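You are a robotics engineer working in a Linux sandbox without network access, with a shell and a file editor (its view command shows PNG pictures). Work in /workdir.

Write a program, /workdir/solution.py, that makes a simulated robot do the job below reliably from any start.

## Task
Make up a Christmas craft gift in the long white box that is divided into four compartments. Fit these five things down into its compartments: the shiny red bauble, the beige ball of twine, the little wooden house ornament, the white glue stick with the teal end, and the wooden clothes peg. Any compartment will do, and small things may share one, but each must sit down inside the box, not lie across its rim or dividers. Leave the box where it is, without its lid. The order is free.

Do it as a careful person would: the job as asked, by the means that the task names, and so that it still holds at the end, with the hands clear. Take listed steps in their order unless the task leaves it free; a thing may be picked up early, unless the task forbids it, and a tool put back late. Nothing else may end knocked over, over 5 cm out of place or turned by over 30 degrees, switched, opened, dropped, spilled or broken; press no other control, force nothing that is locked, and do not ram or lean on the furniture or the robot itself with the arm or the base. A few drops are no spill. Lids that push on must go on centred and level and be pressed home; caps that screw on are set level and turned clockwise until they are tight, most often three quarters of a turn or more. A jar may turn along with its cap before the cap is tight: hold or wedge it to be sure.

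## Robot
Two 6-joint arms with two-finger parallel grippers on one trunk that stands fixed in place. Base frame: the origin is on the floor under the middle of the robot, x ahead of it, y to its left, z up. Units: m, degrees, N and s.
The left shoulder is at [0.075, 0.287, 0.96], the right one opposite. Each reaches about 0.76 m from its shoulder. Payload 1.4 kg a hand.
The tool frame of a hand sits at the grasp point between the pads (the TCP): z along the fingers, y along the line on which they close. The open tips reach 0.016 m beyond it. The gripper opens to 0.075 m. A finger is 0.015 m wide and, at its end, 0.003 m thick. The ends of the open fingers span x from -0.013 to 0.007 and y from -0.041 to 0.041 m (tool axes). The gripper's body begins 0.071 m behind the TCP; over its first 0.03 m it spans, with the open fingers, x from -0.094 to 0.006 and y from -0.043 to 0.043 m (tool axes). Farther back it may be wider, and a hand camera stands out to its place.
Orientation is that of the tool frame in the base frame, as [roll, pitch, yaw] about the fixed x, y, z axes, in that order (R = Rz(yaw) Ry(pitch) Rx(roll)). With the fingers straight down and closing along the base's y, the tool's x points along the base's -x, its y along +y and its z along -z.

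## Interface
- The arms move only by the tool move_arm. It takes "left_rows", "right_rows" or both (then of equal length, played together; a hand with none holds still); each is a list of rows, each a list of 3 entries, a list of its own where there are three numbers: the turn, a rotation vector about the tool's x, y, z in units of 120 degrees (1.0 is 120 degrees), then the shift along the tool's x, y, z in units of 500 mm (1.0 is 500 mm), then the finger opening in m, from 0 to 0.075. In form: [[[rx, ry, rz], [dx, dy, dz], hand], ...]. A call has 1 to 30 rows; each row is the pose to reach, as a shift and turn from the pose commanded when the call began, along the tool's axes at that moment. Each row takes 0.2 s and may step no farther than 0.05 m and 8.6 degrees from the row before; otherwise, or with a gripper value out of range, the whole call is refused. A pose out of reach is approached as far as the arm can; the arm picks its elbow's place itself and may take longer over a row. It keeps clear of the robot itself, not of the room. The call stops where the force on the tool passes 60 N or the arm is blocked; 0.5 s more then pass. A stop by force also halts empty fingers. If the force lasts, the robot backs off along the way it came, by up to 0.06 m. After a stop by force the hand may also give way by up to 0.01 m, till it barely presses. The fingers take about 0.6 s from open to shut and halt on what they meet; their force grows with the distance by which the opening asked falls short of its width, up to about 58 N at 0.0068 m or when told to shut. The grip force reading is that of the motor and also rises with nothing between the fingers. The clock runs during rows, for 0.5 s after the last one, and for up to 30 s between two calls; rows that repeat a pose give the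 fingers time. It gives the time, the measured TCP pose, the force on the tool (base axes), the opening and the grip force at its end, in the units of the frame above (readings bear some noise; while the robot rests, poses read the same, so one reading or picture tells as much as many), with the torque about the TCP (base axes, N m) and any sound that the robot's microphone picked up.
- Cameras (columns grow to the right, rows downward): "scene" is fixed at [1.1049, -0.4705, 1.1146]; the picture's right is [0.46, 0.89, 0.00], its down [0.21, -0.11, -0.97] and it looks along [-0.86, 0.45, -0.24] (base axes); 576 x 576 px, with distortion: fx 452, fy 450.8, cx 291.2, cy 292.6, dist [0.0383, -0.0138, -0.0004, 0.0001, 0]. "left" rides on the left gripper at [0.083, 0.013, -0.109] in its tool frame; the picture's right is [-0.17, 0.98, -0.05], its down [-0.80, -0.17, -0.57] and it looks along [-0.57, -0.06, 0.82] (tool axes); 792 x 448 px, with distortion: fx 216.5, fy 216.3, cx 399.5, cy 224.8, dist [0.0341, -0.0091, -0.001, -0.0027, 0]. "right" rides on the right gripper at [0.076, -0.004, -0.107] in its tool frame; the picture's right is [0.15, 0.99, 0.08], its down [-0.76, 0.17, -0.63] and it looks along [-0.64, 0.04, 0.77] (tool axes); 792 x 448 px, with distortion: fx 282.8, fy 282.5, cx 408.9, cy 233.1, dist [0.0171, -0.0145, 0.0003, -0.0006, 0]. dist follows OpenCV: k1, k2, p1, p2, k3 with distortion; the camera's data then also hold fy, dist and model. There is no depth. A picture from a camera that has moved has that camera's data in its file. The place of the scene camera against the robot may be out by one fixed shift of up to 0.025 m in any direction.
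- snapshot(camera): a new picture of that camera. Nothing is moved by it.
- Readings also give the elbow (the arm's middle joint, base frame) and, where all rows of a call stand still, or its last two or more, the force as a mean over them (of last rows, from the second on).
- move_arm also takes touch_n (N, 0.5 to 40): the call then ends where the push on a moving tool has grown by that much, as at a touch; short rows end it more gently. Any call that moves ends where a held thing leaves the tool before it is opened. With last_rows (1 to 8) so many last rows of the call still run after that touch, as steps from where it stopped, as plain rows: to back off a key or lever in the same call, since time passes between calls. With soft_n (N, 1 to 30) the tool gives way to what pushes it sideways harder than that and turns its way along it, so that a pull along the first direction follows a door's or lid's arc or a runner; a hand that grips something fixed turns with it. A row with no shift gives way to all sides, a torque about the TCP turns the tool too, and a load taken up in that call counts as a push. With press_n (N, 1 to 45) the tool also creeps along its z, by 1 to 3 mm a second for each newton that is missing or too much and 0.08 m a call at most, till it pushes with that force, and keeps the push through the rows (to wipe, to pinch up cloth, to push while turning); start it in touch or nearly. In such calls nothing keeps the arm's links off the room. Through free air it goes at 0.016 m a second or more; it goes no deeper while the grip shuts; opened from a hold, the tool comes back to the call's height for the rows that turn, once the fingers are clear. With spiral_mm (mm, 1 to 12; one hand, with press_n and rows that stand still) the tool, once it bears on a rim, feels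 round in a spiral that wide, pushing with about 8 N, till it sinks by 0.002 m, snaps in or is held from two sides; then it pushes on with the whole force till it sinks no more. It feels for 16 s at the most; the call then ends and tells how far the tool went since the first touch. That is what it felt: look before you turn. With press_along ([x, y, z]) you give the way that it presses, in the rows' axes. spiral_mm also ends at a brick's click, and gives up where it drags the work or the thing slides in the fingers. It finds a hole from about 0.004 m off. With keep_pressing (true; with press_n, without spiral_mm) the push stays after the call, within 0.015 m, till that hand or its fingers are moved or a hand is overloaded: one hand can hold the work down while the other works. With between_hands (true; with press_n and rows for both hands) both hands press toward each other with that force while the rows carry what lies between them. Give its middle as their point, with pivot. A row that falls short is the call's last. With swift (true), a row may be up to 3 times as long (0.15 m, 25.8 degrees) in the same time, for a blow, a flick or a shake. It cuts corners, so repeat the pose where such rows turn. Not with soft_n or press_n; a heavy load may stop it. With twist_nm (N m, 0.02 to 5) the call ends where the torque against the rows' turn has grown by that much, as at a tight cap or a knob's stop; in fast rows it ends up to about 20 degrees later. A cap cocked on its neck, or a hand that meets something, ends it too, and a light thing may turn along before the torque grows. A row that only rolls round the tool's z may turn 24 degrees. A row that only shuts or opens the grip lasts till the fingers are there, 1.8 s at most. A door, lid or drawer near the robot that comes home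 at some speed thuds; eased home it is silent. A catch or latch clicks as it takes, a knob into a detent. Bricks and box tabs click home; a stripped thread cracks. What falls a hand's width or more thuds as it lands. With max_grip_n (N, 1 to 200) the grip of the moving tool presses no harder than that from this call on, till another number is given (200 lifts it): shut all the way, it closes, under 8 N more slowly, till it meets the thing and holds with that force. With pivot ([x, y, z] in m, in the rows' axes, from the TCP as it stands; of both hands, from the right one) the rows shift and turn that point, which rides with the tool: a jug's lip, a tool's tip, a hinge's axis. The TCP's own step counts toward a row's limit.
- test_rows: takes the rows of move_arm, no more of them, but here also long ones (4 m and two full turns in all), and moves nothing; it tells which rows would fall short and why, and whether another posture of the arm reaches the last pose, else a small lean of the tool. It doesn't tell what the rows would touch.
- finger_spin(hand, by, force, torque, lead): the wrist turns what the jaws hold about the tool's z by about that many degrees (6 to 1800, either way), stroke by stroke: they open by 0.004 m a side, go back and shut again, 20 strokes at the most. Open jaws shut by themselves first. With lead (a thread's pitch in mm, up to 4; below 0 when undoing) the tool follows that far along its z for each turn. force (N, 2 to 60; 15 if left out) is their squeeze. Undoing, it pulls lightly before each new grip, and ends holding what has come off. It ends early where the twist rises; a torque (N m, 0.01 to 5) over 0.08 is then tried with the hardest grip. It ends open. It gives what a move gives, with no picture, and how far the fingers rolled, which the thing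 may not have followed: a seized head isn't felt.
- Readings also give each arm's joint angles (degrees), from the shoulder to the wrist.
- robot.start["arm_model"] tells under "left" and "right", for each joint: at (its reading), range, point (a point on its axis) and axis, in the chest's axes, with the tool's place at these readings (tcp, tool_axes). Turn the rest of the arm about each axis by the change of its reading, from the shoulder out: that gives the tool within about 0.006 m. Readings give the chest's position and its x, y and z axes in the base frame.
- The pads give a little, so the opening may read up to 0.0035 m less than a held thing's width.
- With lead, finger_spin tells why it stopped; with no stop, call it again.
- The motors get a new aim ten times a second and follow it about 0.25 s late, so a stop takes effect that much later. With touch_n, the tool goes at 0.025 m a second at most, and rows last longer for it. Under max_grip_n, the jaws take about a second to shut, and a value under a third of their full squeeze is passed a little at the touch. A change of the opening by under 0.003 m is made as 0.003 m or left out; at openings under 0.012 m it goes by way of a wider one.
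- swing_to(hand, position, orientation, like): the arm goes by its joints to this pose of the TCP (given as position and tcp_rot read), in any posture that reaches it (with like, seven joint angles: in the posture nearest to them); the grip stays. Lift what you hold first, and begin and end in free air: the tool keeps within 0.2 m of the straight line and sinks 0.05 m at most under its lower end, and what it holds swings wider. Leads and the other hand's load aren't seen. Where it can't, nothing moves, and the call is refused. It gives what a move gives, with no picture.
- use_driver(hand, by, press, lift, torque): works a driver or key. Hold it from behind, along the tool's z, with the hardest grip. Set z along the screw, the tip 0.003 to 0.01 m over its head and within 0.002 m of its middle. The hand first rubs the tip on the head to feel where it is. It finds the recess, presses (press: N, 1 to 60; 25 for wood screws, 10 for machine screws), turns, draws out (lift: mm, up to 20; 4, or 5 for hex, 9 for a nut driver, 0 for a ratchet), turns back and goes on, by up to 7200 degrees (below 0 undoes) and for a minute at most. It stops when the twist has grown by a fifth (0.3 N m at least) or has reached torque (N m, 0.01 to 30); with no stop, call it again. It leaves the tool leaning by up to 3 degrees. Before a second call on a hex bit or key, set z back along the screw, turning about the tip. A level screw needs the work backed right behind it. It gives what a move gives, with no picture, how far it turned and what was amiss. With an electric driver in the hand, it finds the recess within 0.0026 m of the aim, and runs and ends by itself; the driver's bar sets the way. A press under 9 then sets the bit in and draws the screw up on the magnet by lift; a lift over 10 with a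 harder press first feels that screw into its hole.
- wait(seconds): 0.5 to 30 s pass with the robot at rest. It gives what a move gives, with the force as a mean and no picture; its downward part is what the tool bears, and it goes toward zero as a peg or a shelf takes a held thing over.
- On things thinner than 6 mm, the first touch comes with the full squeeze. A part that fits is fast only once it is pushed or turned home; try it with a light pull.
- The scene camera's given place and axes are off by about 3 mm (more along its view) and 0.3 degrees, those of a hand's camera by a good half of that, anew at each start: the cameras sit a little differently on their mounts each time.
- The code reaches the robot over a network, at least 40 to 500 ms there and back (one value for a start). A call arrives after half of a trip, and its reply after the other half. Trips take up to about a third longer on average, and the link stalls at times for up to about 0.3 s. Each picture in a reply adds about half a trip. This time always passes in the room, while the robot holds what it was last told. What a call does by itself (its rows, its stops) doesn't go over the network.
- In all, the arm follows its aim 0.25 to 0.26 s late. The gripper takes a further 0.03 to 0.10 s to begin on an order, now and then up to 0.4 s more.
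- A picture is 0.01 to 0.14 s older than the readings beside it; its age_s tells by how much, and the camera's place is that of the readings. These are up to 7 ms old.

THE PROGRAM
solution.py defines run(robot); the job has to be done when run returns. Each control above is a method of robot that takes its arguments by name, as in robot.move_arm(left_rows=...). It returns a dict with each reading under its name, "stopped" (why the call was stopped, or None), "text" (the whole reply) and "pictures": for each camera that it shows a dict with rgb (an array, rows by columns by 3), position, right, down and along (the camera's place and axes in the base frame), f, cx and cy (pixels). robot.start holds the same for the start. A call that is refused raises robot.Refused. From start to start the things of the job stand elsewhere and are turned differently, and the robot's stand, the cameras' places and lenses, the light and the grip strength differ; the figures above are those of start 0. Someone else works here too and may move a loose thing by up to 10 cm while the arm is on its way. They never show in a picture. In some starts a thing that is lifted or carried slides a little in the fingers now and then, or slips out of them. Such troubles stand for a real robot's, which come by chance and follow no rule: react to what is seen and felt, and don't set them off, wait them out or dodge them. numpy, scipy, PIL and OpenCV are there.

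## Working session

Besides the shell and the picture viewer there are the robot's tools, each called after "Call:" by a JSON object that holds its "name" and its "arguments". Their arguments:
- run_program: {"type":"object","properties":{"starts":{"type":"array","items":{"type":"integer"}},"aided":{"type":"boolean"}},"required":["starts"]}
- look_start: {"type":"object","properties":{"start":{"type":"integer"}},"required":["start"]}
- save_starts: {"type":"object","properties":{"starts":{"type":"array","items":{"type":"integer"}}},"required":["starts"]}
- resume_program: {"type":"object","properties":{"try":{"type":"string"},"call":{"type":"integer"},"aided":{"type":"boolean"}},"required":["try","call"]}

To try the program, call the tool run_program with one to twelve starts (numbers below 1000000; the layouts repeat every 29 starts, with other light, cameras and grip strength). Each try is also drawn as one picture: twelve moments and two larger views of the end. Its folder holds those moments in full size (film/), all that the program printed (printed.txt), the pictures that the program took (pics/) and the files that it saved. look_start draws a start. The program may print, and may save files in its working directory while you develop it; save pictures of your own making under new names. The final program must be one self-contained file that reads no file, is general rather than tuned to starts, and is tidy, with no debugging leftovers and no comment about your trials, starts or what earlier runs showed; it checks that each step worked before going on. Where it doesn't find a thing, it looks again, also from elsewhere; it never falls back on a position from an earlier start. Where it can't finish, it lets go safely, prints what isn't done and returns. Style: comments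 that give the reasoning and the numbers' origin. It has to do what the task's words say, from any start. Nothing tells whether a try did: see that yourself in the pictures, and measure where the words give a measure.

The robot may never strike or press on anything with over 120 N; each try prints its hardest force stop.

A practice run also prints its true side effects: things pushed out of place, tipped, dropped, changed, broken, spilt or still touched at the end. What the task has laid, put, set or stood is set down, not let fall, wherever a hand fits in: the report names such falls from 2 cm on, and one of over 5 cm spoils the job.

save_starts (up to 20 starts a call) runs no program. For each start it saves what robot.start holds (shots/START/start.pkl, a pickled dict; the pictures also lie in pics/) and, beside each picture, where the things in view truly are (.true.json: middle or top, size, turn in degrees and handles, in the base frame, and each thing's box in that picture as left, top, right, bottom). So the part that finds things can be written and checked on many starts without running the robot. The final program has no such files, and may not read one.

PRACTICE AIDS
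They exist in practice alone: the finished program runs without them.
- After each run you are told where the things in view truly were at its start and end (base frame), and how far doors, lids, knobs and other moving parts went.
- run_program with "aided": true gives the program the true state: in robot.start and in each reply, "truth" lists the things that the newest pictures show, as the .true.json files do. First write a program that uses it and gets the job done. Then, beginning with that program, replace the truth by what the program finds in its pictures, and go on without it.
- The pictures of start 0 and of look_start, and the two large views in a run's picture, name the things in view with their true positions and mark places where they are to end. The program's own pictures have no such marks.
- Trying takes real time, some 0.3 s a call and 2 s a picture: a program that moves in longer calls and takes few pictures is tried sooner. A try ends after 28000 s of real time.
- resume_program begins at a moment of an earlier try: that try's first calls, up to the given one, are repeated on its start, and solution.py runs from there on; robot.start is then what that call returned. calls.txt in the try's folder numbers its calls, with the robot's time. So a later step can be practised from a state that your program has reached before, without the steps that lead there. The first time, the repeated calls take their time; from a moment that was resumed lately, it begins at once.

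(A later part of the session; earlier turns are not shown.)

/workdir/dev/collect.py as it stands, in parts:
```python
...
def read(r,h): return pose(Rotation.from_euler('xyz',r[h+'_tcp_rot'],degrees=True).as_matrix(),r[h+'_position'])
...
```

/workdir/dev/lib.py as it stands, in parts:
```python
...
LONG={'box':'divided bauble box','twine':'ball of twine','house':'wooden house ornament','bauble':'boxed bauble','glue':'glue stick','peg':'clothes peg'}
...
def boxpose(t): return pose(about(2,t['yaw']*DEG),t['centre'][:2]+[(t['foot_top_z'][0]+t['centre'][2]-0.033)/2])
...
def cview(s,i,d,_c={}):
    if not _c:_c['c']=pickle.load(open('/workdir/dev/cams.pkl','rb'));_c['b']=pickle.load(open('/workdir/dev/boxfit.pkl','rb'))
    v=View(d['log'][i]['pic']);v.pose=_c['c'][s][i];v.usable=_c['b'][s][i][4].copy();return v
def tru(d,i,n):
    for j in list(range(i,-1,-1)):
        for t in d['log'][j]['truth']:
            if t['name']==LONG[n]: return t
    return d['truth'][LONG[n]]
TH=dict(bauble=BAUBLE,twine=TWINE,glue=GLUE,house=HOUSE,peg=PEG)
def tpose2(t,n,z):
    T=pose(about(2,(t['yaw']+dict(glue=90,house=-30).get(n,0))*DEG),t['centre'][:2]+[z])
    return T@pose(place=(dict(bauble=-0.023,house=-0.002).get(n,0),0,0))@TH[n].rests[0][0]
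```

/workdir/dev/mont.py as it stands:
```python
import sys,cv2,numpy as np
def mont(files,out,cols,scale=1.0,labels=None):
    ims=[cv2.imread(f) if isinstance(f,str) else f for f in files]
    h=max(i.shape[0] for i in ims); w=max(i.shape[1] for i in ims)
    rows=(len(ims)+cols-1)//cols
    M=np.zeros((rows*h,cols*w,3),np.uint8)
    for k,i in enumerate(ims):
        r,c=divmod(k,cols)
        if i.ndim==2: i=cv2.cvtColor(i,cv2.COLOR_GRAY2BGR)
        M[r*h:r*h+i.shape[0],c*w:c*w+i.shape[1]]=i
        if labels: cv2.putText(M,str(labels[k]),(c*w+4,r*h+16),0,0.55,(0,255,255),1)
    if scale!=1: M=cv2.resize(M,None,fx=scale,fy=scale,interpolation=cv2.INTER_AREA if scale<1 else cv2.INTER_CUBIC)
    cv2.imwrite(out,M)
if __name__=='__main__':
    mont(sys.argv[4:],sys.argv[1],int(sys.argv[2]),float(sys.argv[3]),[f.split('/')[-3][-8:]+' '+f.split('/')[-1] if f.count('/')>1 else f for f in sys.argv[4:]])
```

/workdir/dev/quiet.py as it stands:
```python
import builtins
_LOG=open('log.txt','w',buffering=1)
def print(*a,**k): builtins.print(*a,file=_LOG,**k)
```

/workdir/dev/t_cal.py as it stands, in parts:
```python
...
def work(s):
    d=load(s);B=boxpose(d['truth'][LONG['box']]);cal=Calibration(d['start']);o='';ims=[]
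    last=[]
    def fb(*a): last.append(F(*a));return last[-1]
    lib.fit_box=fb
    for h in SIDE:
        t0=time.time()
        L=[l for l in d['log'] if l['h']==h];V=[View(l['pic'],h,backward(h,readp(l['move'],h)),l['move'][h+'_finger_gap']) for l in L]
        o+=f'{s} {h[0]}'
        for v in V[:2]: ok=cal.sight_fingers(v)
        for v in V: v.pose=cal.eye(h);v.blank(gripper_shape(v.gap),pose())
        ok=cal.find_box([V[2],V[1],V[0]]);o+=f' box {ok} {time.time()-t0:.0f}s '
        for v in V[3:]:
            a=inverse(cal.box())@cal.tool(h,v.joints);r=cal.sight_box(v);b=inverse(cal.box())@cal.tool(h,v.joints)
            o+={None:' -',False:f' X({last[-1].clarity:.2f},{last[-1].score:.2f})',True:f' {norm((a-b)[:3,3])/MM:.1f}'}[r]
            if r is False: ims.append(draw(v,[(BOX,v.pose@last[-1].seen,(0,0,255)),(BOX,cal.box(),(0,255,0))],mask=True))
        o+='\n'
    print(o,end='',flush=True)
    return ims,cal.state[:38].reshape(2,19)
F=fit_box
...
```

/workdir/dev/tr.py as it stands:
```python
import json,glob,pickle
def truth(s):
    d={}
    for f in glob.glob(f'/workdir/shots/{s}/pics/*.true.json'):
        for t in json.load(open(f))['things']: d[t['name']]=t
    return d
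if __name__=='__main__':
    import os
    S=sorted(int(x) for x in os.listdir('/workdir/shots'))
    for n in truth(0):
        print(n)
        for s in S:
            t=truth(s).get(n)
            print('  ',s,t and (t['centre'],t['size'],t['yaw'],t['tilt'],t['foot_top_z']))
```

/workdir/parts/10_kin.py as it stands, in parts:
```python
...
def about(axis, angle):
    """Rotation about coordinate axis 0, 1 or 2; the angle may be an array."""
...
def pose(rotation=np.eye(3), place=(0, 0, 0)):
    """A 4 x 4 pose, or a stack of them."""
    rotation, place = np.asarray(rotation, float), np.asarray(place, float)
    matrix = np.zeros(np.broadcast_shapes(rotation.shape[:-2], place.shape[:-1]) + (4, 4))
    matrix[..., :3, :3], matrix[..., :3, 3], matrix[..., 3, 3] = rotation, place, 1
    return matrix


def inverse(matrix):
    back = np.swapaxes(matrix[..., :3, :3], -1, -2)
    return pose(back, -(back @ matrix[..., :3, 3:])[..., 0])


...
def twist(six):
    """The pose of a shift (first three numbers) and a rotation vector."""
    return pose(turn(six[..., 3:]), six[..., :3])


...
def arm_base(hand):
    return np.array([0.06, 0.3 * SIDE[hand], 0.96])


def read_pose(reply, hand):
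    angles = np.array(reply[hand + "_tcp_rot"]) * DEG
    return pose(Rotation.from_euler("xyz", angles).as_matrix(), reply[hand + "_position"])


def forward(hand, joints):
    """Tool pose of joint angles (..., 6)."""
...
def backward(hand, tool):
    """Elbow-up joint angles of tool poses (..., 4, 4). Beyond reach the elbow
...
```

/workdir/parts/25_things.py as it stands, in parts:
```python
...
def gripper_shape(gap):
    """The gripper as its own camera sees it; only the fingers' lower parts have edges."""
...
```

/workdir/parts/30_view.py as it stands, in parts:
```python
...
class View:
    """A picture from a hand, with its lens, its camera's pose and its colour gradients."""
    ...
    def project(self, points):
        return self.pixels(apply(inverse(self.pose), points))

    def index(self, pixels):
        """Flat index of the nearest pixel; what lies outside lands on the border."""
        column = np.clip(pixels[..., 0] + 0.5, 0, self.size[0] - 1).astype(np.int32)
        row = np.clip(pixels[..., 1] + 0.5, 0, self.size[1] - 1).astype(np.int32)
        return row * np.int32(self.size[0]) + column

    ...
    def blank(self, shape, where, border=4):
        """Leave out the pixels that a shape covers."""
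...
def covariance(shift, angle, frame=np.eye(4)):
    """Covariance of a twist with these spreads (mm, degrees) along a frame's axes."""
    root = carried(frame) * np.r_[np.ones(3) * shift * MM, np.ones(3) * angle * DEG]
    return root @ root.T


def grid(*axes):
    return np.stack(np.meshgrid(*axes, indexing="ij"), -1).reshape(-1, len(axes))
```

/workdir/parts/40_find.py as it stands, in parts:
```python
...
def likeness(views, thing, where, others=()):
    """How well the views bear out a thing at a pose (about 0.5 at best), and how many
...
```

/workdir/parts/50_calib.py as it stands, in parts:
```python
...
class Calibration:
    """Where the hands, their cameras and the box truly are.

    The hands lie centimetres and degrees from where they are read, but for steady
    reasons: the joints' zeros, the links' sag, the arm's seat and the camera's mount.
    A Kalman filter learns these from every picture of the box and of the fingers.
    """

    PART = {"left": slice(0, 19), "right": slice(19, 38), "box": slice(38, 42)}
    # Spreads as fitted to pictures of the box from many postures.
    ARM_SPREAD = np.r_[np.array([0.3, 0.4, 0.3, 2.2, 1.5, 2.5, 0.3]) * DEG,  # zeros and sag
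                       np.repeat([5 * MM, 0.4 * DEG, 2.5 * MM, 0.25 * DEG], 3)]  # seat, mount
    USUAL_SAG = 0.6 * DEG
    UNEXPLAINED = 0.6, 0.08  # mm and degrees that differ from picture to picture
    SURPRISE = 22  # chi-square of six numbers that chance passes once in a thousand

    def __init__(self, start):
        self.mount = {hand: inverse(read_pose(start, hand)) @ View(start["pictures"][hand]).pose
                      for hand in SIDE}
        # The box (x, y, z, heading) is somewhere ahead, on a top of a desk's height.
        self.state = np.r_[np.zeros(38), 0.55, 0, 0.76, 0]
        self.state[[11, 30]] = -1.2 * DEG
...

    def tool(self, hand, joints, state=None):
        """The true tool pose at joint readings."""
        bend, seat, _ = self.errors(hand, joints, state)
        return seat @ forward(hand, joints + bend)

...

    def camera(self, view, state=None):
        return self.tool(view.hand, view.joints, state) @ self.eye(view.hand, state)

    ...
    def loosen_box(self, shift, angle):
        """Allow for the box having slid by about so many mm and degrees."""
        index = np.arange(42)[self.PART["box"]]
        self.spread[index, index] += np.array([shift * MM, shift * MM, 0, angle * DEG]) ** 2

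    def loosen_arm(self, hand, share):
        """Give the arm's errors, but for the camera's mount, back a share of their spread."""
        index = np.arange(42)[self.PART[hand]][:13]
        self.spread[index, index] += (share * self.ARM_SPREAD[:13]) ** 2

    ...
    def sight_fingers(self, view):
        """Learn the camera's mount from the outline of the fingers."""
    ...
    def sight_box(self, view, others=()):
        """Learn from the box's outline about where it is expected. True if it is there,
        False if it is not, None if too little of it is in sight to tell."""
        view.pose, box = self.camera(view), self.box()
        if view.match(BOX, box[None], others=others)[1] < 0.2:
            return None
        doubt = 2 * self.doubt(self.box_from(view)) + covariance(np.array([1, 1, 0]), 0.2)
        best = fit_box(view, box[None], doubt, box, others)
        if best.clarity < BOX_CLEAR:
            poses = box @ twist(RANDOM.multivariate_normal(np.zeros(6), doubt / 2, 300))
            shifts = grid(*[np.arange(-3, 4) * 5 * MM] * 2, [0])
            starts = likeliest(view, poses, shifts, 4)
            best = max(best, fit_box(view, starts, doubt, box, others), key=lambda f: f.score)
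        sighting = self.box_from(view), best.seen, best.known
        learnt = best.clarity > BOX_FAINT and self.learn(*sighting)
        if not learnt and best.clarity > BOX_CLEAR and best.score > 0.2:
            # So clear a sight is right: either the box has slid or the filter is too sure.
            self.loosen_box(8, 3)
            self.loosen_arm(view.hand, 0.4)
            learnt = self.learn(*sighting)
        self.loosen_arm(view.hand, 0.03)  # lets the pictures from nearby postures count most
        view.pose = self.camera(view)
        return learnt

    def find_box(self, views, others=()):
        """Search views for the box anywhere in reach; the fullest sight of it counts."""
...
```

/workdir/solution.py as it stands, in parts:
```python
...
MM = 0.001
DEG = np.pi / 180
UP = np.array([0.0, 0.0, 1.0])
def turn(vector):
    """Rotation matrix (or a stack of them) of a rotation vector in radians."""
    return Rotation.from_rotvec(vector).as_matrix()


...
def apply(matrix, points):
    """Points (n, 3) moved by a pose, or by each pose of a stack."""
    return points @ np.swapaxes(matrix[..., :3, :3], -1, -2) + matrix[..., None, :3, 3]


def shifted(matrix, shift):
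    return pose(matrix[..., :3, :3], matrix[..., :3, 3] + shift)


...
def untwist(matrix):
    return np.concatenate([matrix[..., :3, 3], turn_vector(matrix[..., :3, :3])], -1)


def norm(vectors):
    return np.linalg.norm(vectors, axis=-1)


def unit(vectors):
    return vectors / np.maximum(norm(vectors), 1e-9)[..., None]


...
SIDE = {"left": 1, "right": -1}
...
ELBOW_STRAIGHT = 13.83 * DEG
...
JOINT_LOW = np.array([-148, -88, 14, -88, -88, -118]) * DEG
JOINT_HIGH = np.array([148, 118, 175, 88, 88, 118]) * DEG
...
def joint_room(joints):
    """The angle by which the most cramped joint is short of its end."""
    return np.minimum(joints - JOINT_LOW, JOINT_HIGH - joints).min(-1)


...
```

```bash
cd /workdir && python - <<'E'
p='parts/50_calib.py';s=open(p).read()
a=s.index('    PART = {');b=s.index('    def tool(self')
s=s[:a]+'''    # An arm's errors: the joints' zeros, the sag of arm and wrist, the seat's and the
    # mount's twist, and 16 slow waves over the postures for what these leave unexplained.
    # Their usual values and spreads were fitted to pictures of the box.
    WAVES = RANDOM.normal(0, 1.4, (6, 8))
    USUAL = np.r_[np.zeros(6), 0.4, 1.3, np.zeros(4), -1.1, np.zeros(103)] * DEG
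    ARM_SPREAD = np.r_[np.array([0.3, 0.4, 0.4, 2.2, 1.5, 2.5, 0.3, 1.3]) * DEG,
                       np.repeat([7 * MM, 0.5 * DEG, 2.5 * MM, 0.25 * DEG], 3),
                       np.repeat([0.7 * MM, 0.05 * DEG], 48)]
    PART = {"left": np.arange(116), "right": np.arange(116, 232), "box": np.arange(232, 236)}
    SCATTER = 0.5, 0.08  # mm and degrees that differ from picture to picture
    SURPRISE = 22  # chi-square of six numbers that chance passes once in a thousand

    def __init__(self, start):
        self.mount = {hand: inverse(read_pose(start, hand)) @ View(start["pictures"][hand]).pose
                      for hand in SIDE}
        # The box (x, y, z, heading) is somewhere ahead, on a top of a desk's height.
        self.state = np.r_[self.USUAL, self.USUAL, 0.55, 0, 0.76, 0]
        self.spread = np.diag(np.r_[self.ARM_SPREAD, self.ARM_SPREAD, 0.3, 0.3, 0.015, 3] ** 2)

    def values(self, part, state=None):
        return (self.state if state is None else state)[..., self.PART[part]]

    def box(self, state=None):
        values = self.values("box", state)
        return pose(about(2, values[..., 3]), values[..., :3])

    def errors(self, hand, joints, state=None):
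        """At these readings: the joints' errors, and the poses that go before and after
        the kinematics."""
        zeros, sag, seat, _, waves = np.split(self.values(hand, state), [6, 8, 14, 20], -1)
        slopes = np.cumsum(joints[..., 1:4], -1) - [0, ELBOW_STRAIGHT, 0]
        # A link's weight bends the joints before it; the links get lighter outward.
        load = np.zeros_like(joints)
        load[..., 1:4] = np.sin(slopes) @ [[1, 0, 0], [0.6, 0.6, 0], [0.15, 0.15, 1]]
        load[..., 4] = 0.5 * np.sin(joints[..., 4]) * np.cos(slopes[..., 2])
        phases = joints @ self.WAVES
        rest = np.einsum("...ij,...j->...i", waves.reshape(waves.shape[:-1] + (6, 16)),
                         np.concatenate([np.cos(phases), np.sin(phases)], -1))
        base = pose(place=arm_base(hand))
        return (zeros + np.repeat(sag, 3, -1) * load, base @ twist(seat) @ inverse(base),
                twist(rest))

'''+s[b:]
a=s.index('        bend, seat, _ =');b=s.index('    def camera(self')
s=s[:a]+'''        bend, before, after = self.errors(hand, joints, state)
        return before @ forward(hand, joints + bend) @ after

    def joints(self, hand, tool):
        """The joint readings at which the tool truly has this pose."""
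        joints = backward(hand, tool)
        for _ in range(3):
            bend, before, after = self.errors(hand, joints)
            joints = backward(hand, inverse(before) @ tool @ inverse(after)) - bend
        return joints

    def eye(self, hand, state=None):
        """The camera's pose in the tool's frame."""
        return self.mount[hand] @ twist(self.values(hand, state)[..., 14:20])

'''+s[b:]
s=s.replace('''index = np.arange(42)[self.PART["box"]]''','''index = self.PART["box"]''')
s=s.replace('''        index = np.arange(42)[self.PART[hand]][:13]
        self.spread[index, index] += (share * self.ARM_SPREAD[:13]) ** 2''','''        index = self.PART[hand][:14]
        self.spread[index, index] += (share * self.ARM_SPREAD[:14]) ** 2''').replace('UNEXPLAINED','SCATTER')
s=s.replace('''        self.loosen_arm(view.hand, 0.03)  # lets the pictures from nearby postures count most
''','')
open(p,'w').write(s)
E
sed -i 's/cal.state\[:38\].reshape(2,19)/cal.state[:232].reshape(2,116)[:,:20]/; s/\[DEG\]\*7/[DEG]*8/; s/backward(h,readp(l\[.move.\],h))/backward(h,View(l["pic"]).pose@inverse(cal.mount[h]))/' dev/t_cal.py; python dev/t_cal.py
```

```text
0 l box True 7s  3.9 0.5 2.9 0.5 1.6 0.4 2.2 0.5
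0 r box True 7s  - - - - 2.7 1.6 1.6 0.2 0.8 0.2
1 l box True 8s  3.3 0.9 - - 0.9 0.7 1.1 0.7
1 r box True 7s  0.2 1.2 - - - - 2.0 0.1 0.6 0.5
2 l box True 13s  1.3 0.8 1.2 0.5 1.0 0.2 1.1 0.1
2 r box True 7s  2.7 0.9 - - 2.2 1.3 0.4 0.3 0.1 0.3
3 l box True 7s  1.2 - - - 2.0 0.2 1.4 0.4
3 r box True 19s  - - - - 1.4 1.7 1.7 0.2 1.5 0.4
4 l box True 7s  1.7 0.7 - 2.8 0.2 1.9 0.2
4 r box True 7s  1.2 1.1 - - 2.3 1.0 0.6 0.3 0.9 0.5
5 l box True 13s  1.0 1.7 7.4 2.7 5.8 0.4 2.0 0.5
5 r box True 19s  2.1 0.8 - - 1.3 1.1 0.4 0.1 1.4 0.2
6 l box True 19s  1.9 0.5 1.3 0.3 3.2 0.3 1.6 0.3
6 r box True 18s  0.7 0.7 1.7 0.8 1.0 0.9 2.0 0.8 1.4 0.5
7 l box True 19s  1.6 - - - 3.3 1.2 2.4 -
7 r box True 7s  0.7 1.4 0.7 1.0 3.3 0.7 2.5 0.8 2.2 0.5
8 l box True 7s  2.3 0.7 - - 1.2 0.3 2.6 0.2
8 r box True 13s  1.3 - 1.0 - 2.5 1.5 1.6 0.2 0.2 0.7
9 l box True 7s  - - 1.4 0.5 1.2 0.2 1.7 0.4
9 r box True 7s  1.7 0.2 0.9 0.7 1.4 0.9 0.6 0.3 0.7 0.3
10 l box True 7s  - - - - 2.0 0.2 0.9 0.4
10 r box True 7s  1.0 0.8 - - - - 1.2 0.1 1.2 0.2
12 l box True 19s  0.6 2.0 - 3.1 0.4 1.9 0.3
12 r box True 7s  0.8 0.7 - - 0.6 1.0 0.9 0.1 1.2 0.4
11 l box True 20s  1.3 1.0 1.6 0.3 1.7 0.3 0.8 0.3
11 r box True 19s  4.2 0.8 4.1 X(0.34,0.10) 1.8 1.1 4.2 1.4 4.7 0.5
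13 l box True 19s  - - 2.6 5.1 3.0 0.4 2.0 3.9
13 r box True 7s  1.1 0.9 1.0 1.1 1.4 1.6 1.1 0.3 1.9 0.4Traceback (most recent call last):
  File "/workdir/dev/t_cal.py", line 25, in <module>
    R=Pool(2).map(work,range(14),1);mont(sum([r[0] for r in R],[])[:6],'dev/m1.png',2)
                                    ~~~~^^^^^^^^^^^^^^^^^^^^^^^^^^^^^^^^^^^^^^^^^^^^^^
  File "/workdir/dev/mont.py", line 4, in mont
    h=max(i.shape[0] for i in ims); w=max(i.shape[1] for i in ims)
ValueError: max() iterable argument is empty
```

```bash
cd /workdir && sed -i 's/np.repeat(\[0.7 \* MM, 0.05 \* DEG\], 48)/np.repeat([0.5 * MM, 0.04 * DEG], 48)/; s/        return learnt$/        return bool(learnt)/' parts/50_calib.py && cat > parts/60_arm.py <<'E'


# ---------------------------------------------------------------------- arms

WIDEST = 75 * MM


def within_reach(joints):
    """Room (radians) that a posture leaves. A nearly straight elbow follows badly, so
    it counts as ending 10 degrees early."""
    return np.minimum(joint_room(joints), joints[..., 2] - JOINT_LOW[2] - 10 * DEG)


def pointing(hand, place, tilt, heading):
    """A tool pose with the fingers down, tilted away from the arm's base (degrees)."""
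    out = np.arctan2(*(place - arm_base(hand))[1::-1])
    return pose(about(2, out) @ about(1, np.pi - tilt * DEG) @ about(2, out - heading * DEG), place)


class Arm:
    """One arm, moved by true tool poses.

    `aim` is the posture last commanded and `joints` the one read. Friction holds each
    joint a little behind its aim, on the side that it came from (`drag`, -1 to 1).
    """

    FRICTION = np.array([0.14, 0.45, 0.35, 0.22, 0.15, 0.2]) * DEG  # a low measured lag

    def __init__(self, robot, hand, calibration):
        self.robot, self.hand, self.calibration = robot, hand, calibration
        self.note(robot.start)
        self.aim, self.drag, self.opening = self.joints, np.zeros(6), min(self.gap, WIDEST)

    def note(self, reply):
        self.reply = reply
        self.joints = backward(self.hand, read_pose(reply, self.hand))
        self.gap = reply[self.hand + "_finger_gap"]

    def tool(self):
        return self.calibration.tool(self.hand, self.joints)

    def posture(self, tool):
        """Joints for a tool pose; if that is too far, the hand tilts outward till it reaches."""
        out = unit(np.cross(tool[:3, 3] - arm_base(self.hand), UP))
        tilted = pose(turn(np.arange(60)[:, None] * DEG * out) @ tool[:3, :3], tool[:3, 3])
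        joints = self.calibration.joints(self.hand, tilted)
        joints[:, 4:] = np.clip(joints[:, 4:], JOINT_LOW[4:] + DEG, JOINT_HIGH[4:] - DEG)
        return joints[np.minimum(within_reach(joints), 0).argmax()]

    def send(self, aims, pace=1.0, **options):
        """Command a run of postures, cut into rows of 40 mm and 8 degrees (times `pace`)
        at most. False if the robot stopped or fell short."""
        rows = [self.aim]
        for aim in aims:
            fine = forward(self.hand, np.linspace(rows[-1], aim, 21))
            steps = untwist(inverse(fine[:-1]) @ fine[1:])
            size = np.maximum(norm(steps[:, :3]) / 0.04, norm(steps[:, 3:]) / (8 * DEG)).max()
            rows += list(np.linspace(rows[-1], aim, int(20 * size / pace) + 2)[1:])
        for first in range(0, len(rows) - 1, 30):
            batch = np.array(rows[first:first + 31])
            poses = forward(self.hand, batch)
            options[self.hand + "_rows"] = [
                [list(step[3:] / (120 * DEG)), list(step[:3] / 0.5), float(self.opening)]
                for step in untwist(inverse(poses[0]) @ poses[1:])]
            reply = self.robot.move_arm(**options)
            self.note(reply)
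            self.aim = batch[-1]
            if reply["stopped"] or any("out of reach" in key for key in reply):
                self.aim, self.drag = self.joints, np.zeros(6)  # it now holds where it is
                return False
        return True

    def follow(self, postures, pace=1.0):
        """Move so that the readings pass through these postures."""
        aims, aim, last = [], self.aim, self.joints
        for posture in postures:
            drag = np.clip(self.drag + (posture - last) / (0.25 * DEG), -1, 1)
            aim = aim + self.FRICTION * (drag - self.drag)
            if abs(posture - last).max() > 8 * DEG:
                aims.append(aim + 0.05 * (posture - last))  # all joints break loose together
            aim, last, self.drag = aim + posture - last, posture, drag
            aims.append(aim)
        return self.send(aims, pace)

    def settle(self, tool, tolerance=0.8 * MM):
        """Correct in free air till the tool is at a pose."""
        posture = self.posture(tool)
        for _ in range(4):
            miss = untwist(inverse(forward(self.hand, self.joints)) @ forward(self.hand, posture))
            if norm(miss[:3]) < tolerance and norm(miss[3:]) < DEG:
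                return
            self.follow([posture])

    def grip(self, opening, **options):
        self.opening = np.clip(opening, 0, WIDEST)
        self.send([self.aim] * 3, **options)

    def look(self):
        """A picture from this hand, its own gripper left out."""
        view = View(self.robot.snapshot(camera=self.hand)["pictures"][self.hand], self.hand,
                    gap=self.gap)
        view.joints = backward(self.hand, view.pose @ inverse(self.calibration.mount[self.hand]))
        return view
E
cat > dev/build.sh <<'E'
#!/bin/bash
# dev/build.sh [extra files]: solution.py = parts + extras
cd /workdir; cat parts/*.py "$@" > solution.py; python -m py_compile solution.py && wc -l solution.py
E
chmod +x dev/build.sh
cat > dev/exp1.py <<'E'
np.set_printoptions(precision=1,suppress=True,linewidth=200)
def run(robot):
    cal=Calibration(robot.start);A={h:Arm(robot,h,cal) for h in SIDE};tr={t['name']:t for t in robot.start['truth']}
    def go(a,p,t=0,y=0): a.follow([a.posture(pointing(a.hand,np.array(p),t,y))])
    for h,a in A.items(): go(a,(0.26,0.45*SIDE[h],1.02))
    def place(n):
        tr.update({t['name']:t for t in robot.snapshot(camera='scene')['truth']});print(tr[n])
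        b=tr['divided bauble box'];B=pose(about(2,b['yaw']*DEG),b['centre'][:2]+[b['foot_top_z'][0]])
        if B[:3,0]@cal.box()[:3,0]<0: B=B@pose(about(2,np.pi))
        return cal.box()@inverse(B)@pose(about(2,tr[n]['yaw']*DEG),tr[n]['centre'])
    def line(a,T,step):
        S=a.tool();n=int(np.ceil(norm((T-S)[:3,3])/step))
        for k in range(1,n+1):
            G=pose(T[:3,:3],S[:3,3]+(T-S)[:3,3]*k/n);a.follow([a.posture(G)])
            print(f' tipz {(a.tool()@[0,0,.016,1])[2]/MM-cal.box()[2,3]/MM:.1f} err',(a.tool()-G)[:3,3]/MM,'lead',(forward(a.hand,a.aim)-forward(a.hand,a.joints))[:3,3]/MM,(a.aim-a.joints)/DEG,a.reply[a.hand+'_ft_force'])
    for h,a in A.items():
        sg=SIDE[h];V=[]
        for p,t,y in (((0.33,0.25,1.02),0,-10),((0.46,0.24,1.0),5,-15),((0.39,0.07,1.0),0,0)):
            go(a,(p[0],p[1]*sg,p[2]),t,y*sg);v=a.look();cal.sight_fingers(v);v.pose=cal.eye(h);v.blank(gripper_shape(v.gap),pose());V.append(v)
        print(cal.find_box(V[::-1]));z=cal.box()[2,3];a.grip(0)
        if h=='left':
            W=place('wooden house ornament');p=np.r_[W[:2,3],z+0.078+.016]
            T=pointing(h,p+[0,.04,0],15,0);a.follow([a.posture(shifted(T,UP*.06)),a.posture(T)]);a.settle(T);a.look()
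            line(a,shifted(T,[0,-.04,0]),.01);a.look();place('wooden house ornament');line(a,T,.02);go(a,p+[0,0,.1],15)
        else:
            W=place('boxed bauble');p=np.r_[(W@[.032,0,0,1])[:2],z+0.015+.016]
            T=pointing(h,p+[.045,0,0],15,0);a.follow([a.posture(shifted(T,UP*.09))]);a.settle(shifted(T,UP*.09));line(a,T,.012);a.look()
            line(a,shifted(T,[-.045,0,0]),.01);a.look();place('boxed bauble');line(a,T,.02);print('table')
            line(a,shifted(T,[0,0,-.027]),.004);go(a,p+[0,0,.15],15)
        go(a,(0.26,0.45*sg,1.02))
E
dev/build.sh dev/quiet.py dev/exp1.py
```

```text
974 solution.py
```

Call:
{"name": "run_program", "arguments": {"starts": [3], "aided": true}}

```text
start 3: the program ran to its end; ended at 120 s after 68 calls; force stops 0; side effects: none; picture: runs/006_start3/film.png
truly, at the start (base frame, m): boxed bauble middle [0.485, -0.189, 0.798], turned -85.0 degrees; divided bauble box middle [0.528, 0.12, 0.8], turned 174.0 degrees; ball of twine middle [0.451, 0.367, 0.797], turned 117.0 degrees; wooden house ornament middle [0.538, 0.379, 0.813], turned 115.0 degrees; glue stick middle [0.634, -0.189, 0.78], turned -96.0 degrees; clothes peg middle [0.386, -0.028, 0.772], turned 77.0 degrees; right table drawer middle [0.596, -0.196, 0.66], slid to 0.0 (shut 0.0, open 0.32); green fold-out ornament cover middle [0.685, -0.174, 0.769], turned to -0.0 degrees (shut 0.0, open 355.0); small green fold-out paper ornament middle [0.697, -0.194, 0.768], turned -91.0 degrees
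truly, at the end (base frame, m): boxed bauble middle [0.468, -0.202, 0.787], turned 28.0 degrees; divided bauble box middle [0.528, 0.12, 0.8], turned 174.0 degrees; ball of twine middle [0.451, 0.367, 0.797], turned 117.0 degrees; wooden house ornament middle [0.538, 0.379, 0.813], turned 115.0 degrees; glue stick middle [0.616, -0.281, 0.779], turned 78.0 degrees; clothes peg middle [0.386, -0.028, 0.772], turned 77.0 degrees
truly, parts that move: right table drawer slides from 0 (shut) to 320 (open) mm: 0 at the start, 0 to 0 on the way, 0 at the end; green fold-out ornament cover turns from 0 (shut) to 355 (open) degrees: -0 at the start, -0 to -0 on the way, -0 at the end; left table drawer slides from 0 (shut) to 320 (open) mm: 0 at the start, 0 to 0 on the way, 0 at the end
```

```bash
cd /workdir && d=$(ls -d runs/* | tail -1); echo $d; cat $d/log.txt; ls $d/pics
```

```text
runs/006_start3
True
{'name': 'wooden house ornament', 'centre': [0.538, 0.379, 0.813], 'size': [0.055, 0.045, 0.095], 'yaw': 115.0, 'tilt': 5, 'foot_top_z': [0.763, 0.863]}
 tipz 76.5 err [-0.5 -1.1 -0.5] lead [ 2.3 -1.4  6.9] [-0.2 -0.8 -0.1 -0.1 -0.1 -0.5] [0.1, 0.8, -1.0]
 tipz 76.8 err [ 0.6 -0.8 -0.5] lead [ 1.6 -0.5  7.5] [-0.2 -0.9  0.1 -0.1 -0.4 -0.2] [5.4, 1.6, 0.3]
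 tipz 79.4 err [ 0.2 -0.   1.7] lead [ 1.3 -0.5  5.7] [-0.3 -0.7  0.  -0.1 -0.6 -0.2] [7.0, 2.0, 1.2]
 tipz 78.1 err [-0.7  0.6 -0.1] lead [ 2.  -1.1  5.8] [-0.2 -0.5 -0.3  0.1 -0.3 -0.3] [-2.2, -0.2, -0.9]
 tipz 78.5 err [-0.8  0.2  0. ] lead [ 2.3 -1.6  5.7] [-0.2 -0.6 -0.2 -0.  -0.1 -0.6] [0.0, -0.1, -1.6]
{'name': 'wooden house ornament', 'centre': [0.538, 0.379, 0.813], 'size': [0.055, 0.045, 0.095], 'yaw': 115.0, 'tilt': 5, 'foot_top_z': [0.763, 0.863]}
 tipz 85.4 err [ 4.3 -0.8  6.8] lead [-1.5  1.4 -5.4] [ 0.3  0.8 -0.2  0.3  0.2  0.1] [-8.8, -3.1, -0.4]
 tipz 76.2 err [-2.1  0.1 -2.3] lead [ 0.   1.2 -3. ] [ 0.2  0.9 -1.   0.7  0.4  0.4] [-5.0, -1.4, -0.4]
True
{'name': 'boxed bauble', 'centre': [0.485, -0.189, 0.798], 'size': [0.055, 0.055, 0.102], 'yaw': -85.0, 'tilt': 80, 'foot_top_z': [0.763, 0.834]}
 tipz 95.4 err [2.  0.3 2.2] lead [-0.6 -0.5  3.2] [-0.  -0.9  0.9 -0.5  0.  -0.1] [6.5, 0.9, 0.9]
 tipz 83.3 err [-0.7  0.1  1.2] lead [-0.8 -0.6 -2.4] [-0.1  0.1  0.4 -0.3 -0.1 -0.2] [0.4, 0.8, 1.4]
 tipz 71.7 err [-0.3  0.5  0.7] lead [-1.3 -1.3 -5.9] [-0.2  0.7  0.1 -0.  -0.3 -0.2] [-9.6, -1.9, 0.6]
 tipz 61.4 err [-0.5 -0.5  1.5] lead [-1.  -0.7 -7.4] [-0.1  1.  -0.2  0.  -0.2  0. ] [-7.1, -0.5, 1.1]
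 tipz 48.6 err [ 0.5 -0.4 -0.2] lead [-1.8 -0.  -7.2] [ 0.   0.9 -0.  -0.  -0.   0.1] [-0.6, 1.0, 1.7]
 tipz 37.6 err [-0.5  0.5 -0.1] lead [-1.4 -0.1 -7.1] [ 0.1  0.5  0.7 -0.8  0.2  0.2] [-0.3, 0.2, 1.0]
 tipz 26.8 err [ 0.1 -0.1  0.2] lead [-1.7 -0.3 -7.2] [ 0.   0.6  0.5 -0.7  0.  -0.1] [3.1, 0.2, 0.8]
 tipz 15.7 err [ 0.7 -0.5  0.2] lead [-2.6  0.3 -7.4] [ 0.   0.8  0.3 -0.3 -0.2 -0.2] [0.2, -0.2, 1.4]
 tipz 7.4 err [-3.5 -0.5 -8.3] lead [3.5 2.  8.2] [ 0.1 -1.1  0.1 -0.2 -0.2 -0. ] [10.9, 1.3, -2.5]
 tipz 19.7 err [ 1.8 -0.3  4. ] lead [1.3 3.2 4. ] [ 0.2 -0.8  0.5 -0.7 -0.2  0.3] [6.8, 0.8, -1.1]
 tipz 13.2 err [-1.7 -0.1 -2.4] lead [3.  3.1 6.3] [ 0.2 -0.8 -0.1 -0.2 -0.2  0.4] [-3.0, -0.2, -2.0]
 tipz 17.3 err [ 2.1 -0.2  1.7] lead [0.8 3.1 4.5] [ 0.3 -1.   0.7 -0.7  0.   0.6] [5.0, 0.3, -1.2]
 tipz 14.8 err [-0.4  0.2 -0.8] lead [1.2 2.5 5.1] [ 0.3 -0.7  0.   0.   0.2  0.4] [8.0, 0.0, -1.2]
{'name': 'boxed bauble', 'centre': [0.468, -0.202, 0.787], 'size': [0.055, 0.055, 0.102], 'yaw': 28.0, 'tilt': 109, 'foot_top_z': [0.734, 0.839]}
 tipz 21.9 err [2.  0.6 6.8] lead [-0.8  0.4 -5.5] [ 0.1  1.1 -0.7  0.4  0.1 -0.3] [-9.6, -1.7, 1.0]
 tipz 13.2 err [-1.4  1.  -2. ] lead [ 0.6 -1.4 -3.7] [-0.2  0.8 -0.7  0.3  0.   0.1] [-8.9, -0.5, 0.8]
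 tipz 15.7 err [0.2 0.1 0.2] lead [ 0.2 -1.4 -4. ] [-0.3  0.9 -0.7  0.4 -0.2  0.1] [-7.1, -0.8, 0.6]
table
 tipz 10.8 err [-1.1  0.  -1.1] lead [ 1.6 -1.1 -4. ] [-0.3  0.7 -0.3 -0.4 -0.5  0. ] [-8.3, -0.9, 1.3]
 tipz 10.1 err [ 1.4 -0.7  2.2] lead [-2.4 -0.7 -8. ] [-0.1  0.7  0.6 -0.8 -0.2  0.1] [0.3, 0.2, 1.0]
 tipz 3.2 err [-0.5 -0.5 -0.9] lead [-2.1  0.3 -7.1] [ 0.1  0.8  0.3 -0.5  0.2  0. ] [0.9, 0.6, 0.7]
 tipz 0.7 err [-1.4  0.6  0.5] lead [ 0.1 -0.  -7. ] [ 0.1  0.9 -0.1 -0.6  0.2 -0.2] [3.1, -0.1, 2.1]
 tipz 0.1 err [-1.2 -1.   3.8] lead [  0.6   0.4 -11.3] [ 0.2  1.3  0.2 -1.5  0.4 -0.2] [-4.9, -0.9, 3.9]
 tipz -0.2 err [-1.2  0.7  7.3] lead [  1.3   0.4 -18.7] [ 0.2  2.1  0.6 -2.9  0.4 -0.2] [-2.7, -1.7, 8.6]
 tipz -0.9 err [-1.3  0.4 10.5] lead [  2.1  -0.5 -29.1] [ 0.1  3.3  1.1 -4.7  0.4 -0.2] [-6.1, -1.3, 11.4]
000_left.json
000_left.png
000_right.json
000_right.png
000_scene.json
000_scene.png
005_left.json
005_left.png
008_left.json
008_left.png
010_left.json
010_left.png
013_scene.json
013_scene.png
020_left.json
020_left.png
027_left.json
027_left.png
029_scene.json
029_scene.png
036_right.json
036_right.png
038_right.json
038_right.png
041_right.json
041_right.png
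044_scene.json
044_scene.png
061_right.json
061_right.png
068_right.json
068_right.png
069_scene.json
069_scene.png
```

```bash
cd /workdir && d=runs/006_start3/pics; python dev/mont.py dev/m1.png 2 1 $d/020_left.png $d/027_left.png $d/061_right.png $d/068_right.png
```

```text
(no output)
```

View /workdir/dev/m1.png

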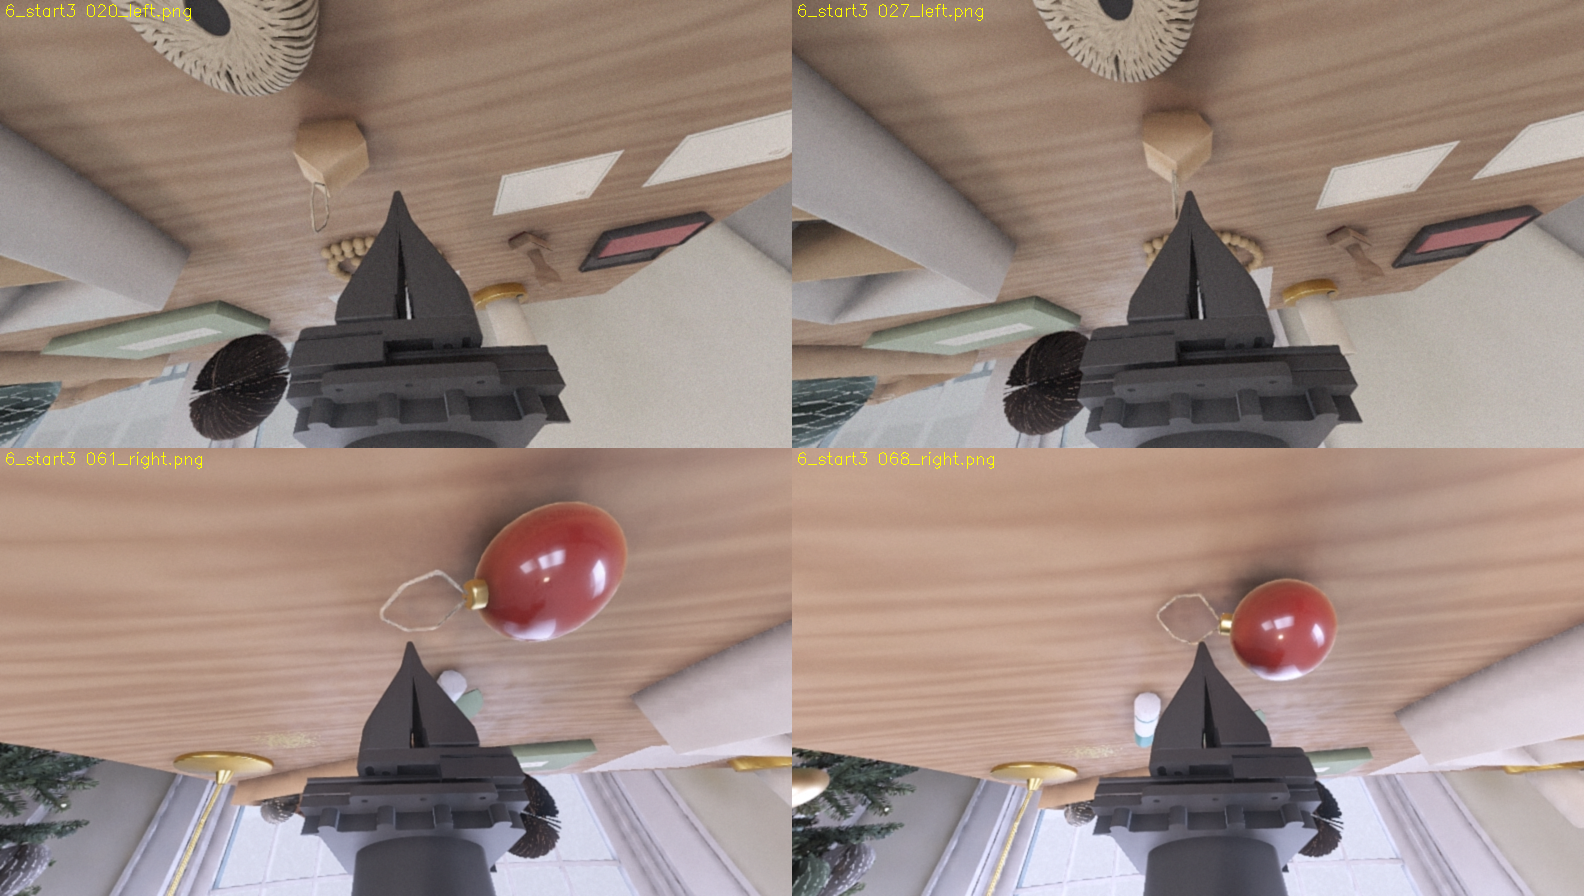

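```bash
cd /workdir
cat > dev/loops.py <<'E'
from lib import *
from tr import truth
print([(truth(s)[LONG['bauble']]['tilt'],truth(s)[LONG['bauble']]['yaw']) for s in range(40) if LONG['bauble'] in truth(s)])
for n in('house','glue','twine','peg'): print(n,sorted({truth(s)[LONG[n]]['tilt'] for s in range(40) if LONG[n] in truth(s)}))
ims=[]
for n,key,ax in(('bauble','bauble',(np.arange(20,85.),np.arange(-32,33.),np.arange(-27,38.))),('house','house',(np.arange(-32,33.),np.arange(-32,33.),np.arange(15,80.)))):
    P=grid(*ax)*MM;acc=0;cnt=0
    for s in range(14):
        d=load(s);B=boxpose(d['truth'][LONG['box']])
        for i,l in enumerate(d['log']):
            if not(key in l['tag'] or l['tag']=='box'): continue
            v=cview(s,i,d);T=tpose2(tru(d,i,n),n,B[2,3])
            if norm((v.pose-T)[:3,3])>.3 or likeness([v],TH[n],T,[(BOX,B)])[1]<.9: continue
            T,_=fit([v],TH[n].body,T,covariance(3,.01),(2,1.5,1,1))
            L=v.lab[...,0];r=np.abs(cv2.GaussianBlur(L,(0,0),.8)-cv2.medianBlur(L,5));r=np.minimum(cv2.morphologyEx(cv2.GaussianBlur(L,(0,0),.6),cv2.MORPH_TOPHAT,np.ones((5,5))),8)
            k=v.index(v.project(apply(T,P)));u=v.usable.ravel()[k];acc=acc+r.ravel()[k]*u;cnt=cnt+u.astype(int)
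    A=(acc/(cnt+1)).reshape(65,65,65)
    for a in range(3):
        im=A.max(a).T[::-1];im=cv2.resize(np.uint8(255*(im-im.min())/np.ptp(im)),None,fx=6,fy=6,interpolation=0);o=[x for k,x in enumerate(ax) if k!=a]
        for j in range(65):
            if o[0][j]%10==0: cv2.putText(im,f'|{o[0][j]:.0f}',(j*6,385),0,.35,255)
            if o[1][j]%10==0: cv2.putText(im,f'-{o[1][j]:.0f}',(0,390-j*6),0,.35,255)
        ims.append(im)
mont(ims,'dev/m1.png',3,labels=['    yz','    xz','    xy']*2)
E
python dev/loops.py
```

```text
[(80, -89.0), (80, -88.0), (80, -97.0), (80, -85.0), (80, -95.0), (80, -97.0), (81, -93.0), (80, -91.0), (80, -90.0), (80, -94.0), (80, -89.0), (80, -92.0), (81, -95.0), (80, -92.0), (80, -94.0), (80, -86.0), (80, -95.0), (80, -89.0), (80, -91.0), (80, -85.0), (80, -87.0), (80, -84.0), (80, -96.0), (80, -87.0), (81, -86.0), (80, -86.0), (80, -90.0), (80, -95.0), (80, -83.0), (80, -89.0), (80, -88.0), (81, -97.0), (80, -85.0), (80, -95.0), (80, -97.0), (80, -93.0), (80, -91.0), (80, -90.0), (80, -94.0), (80, -89.0)]
house [5]
glue [89, 90]
twine [0]
peg [0]
```

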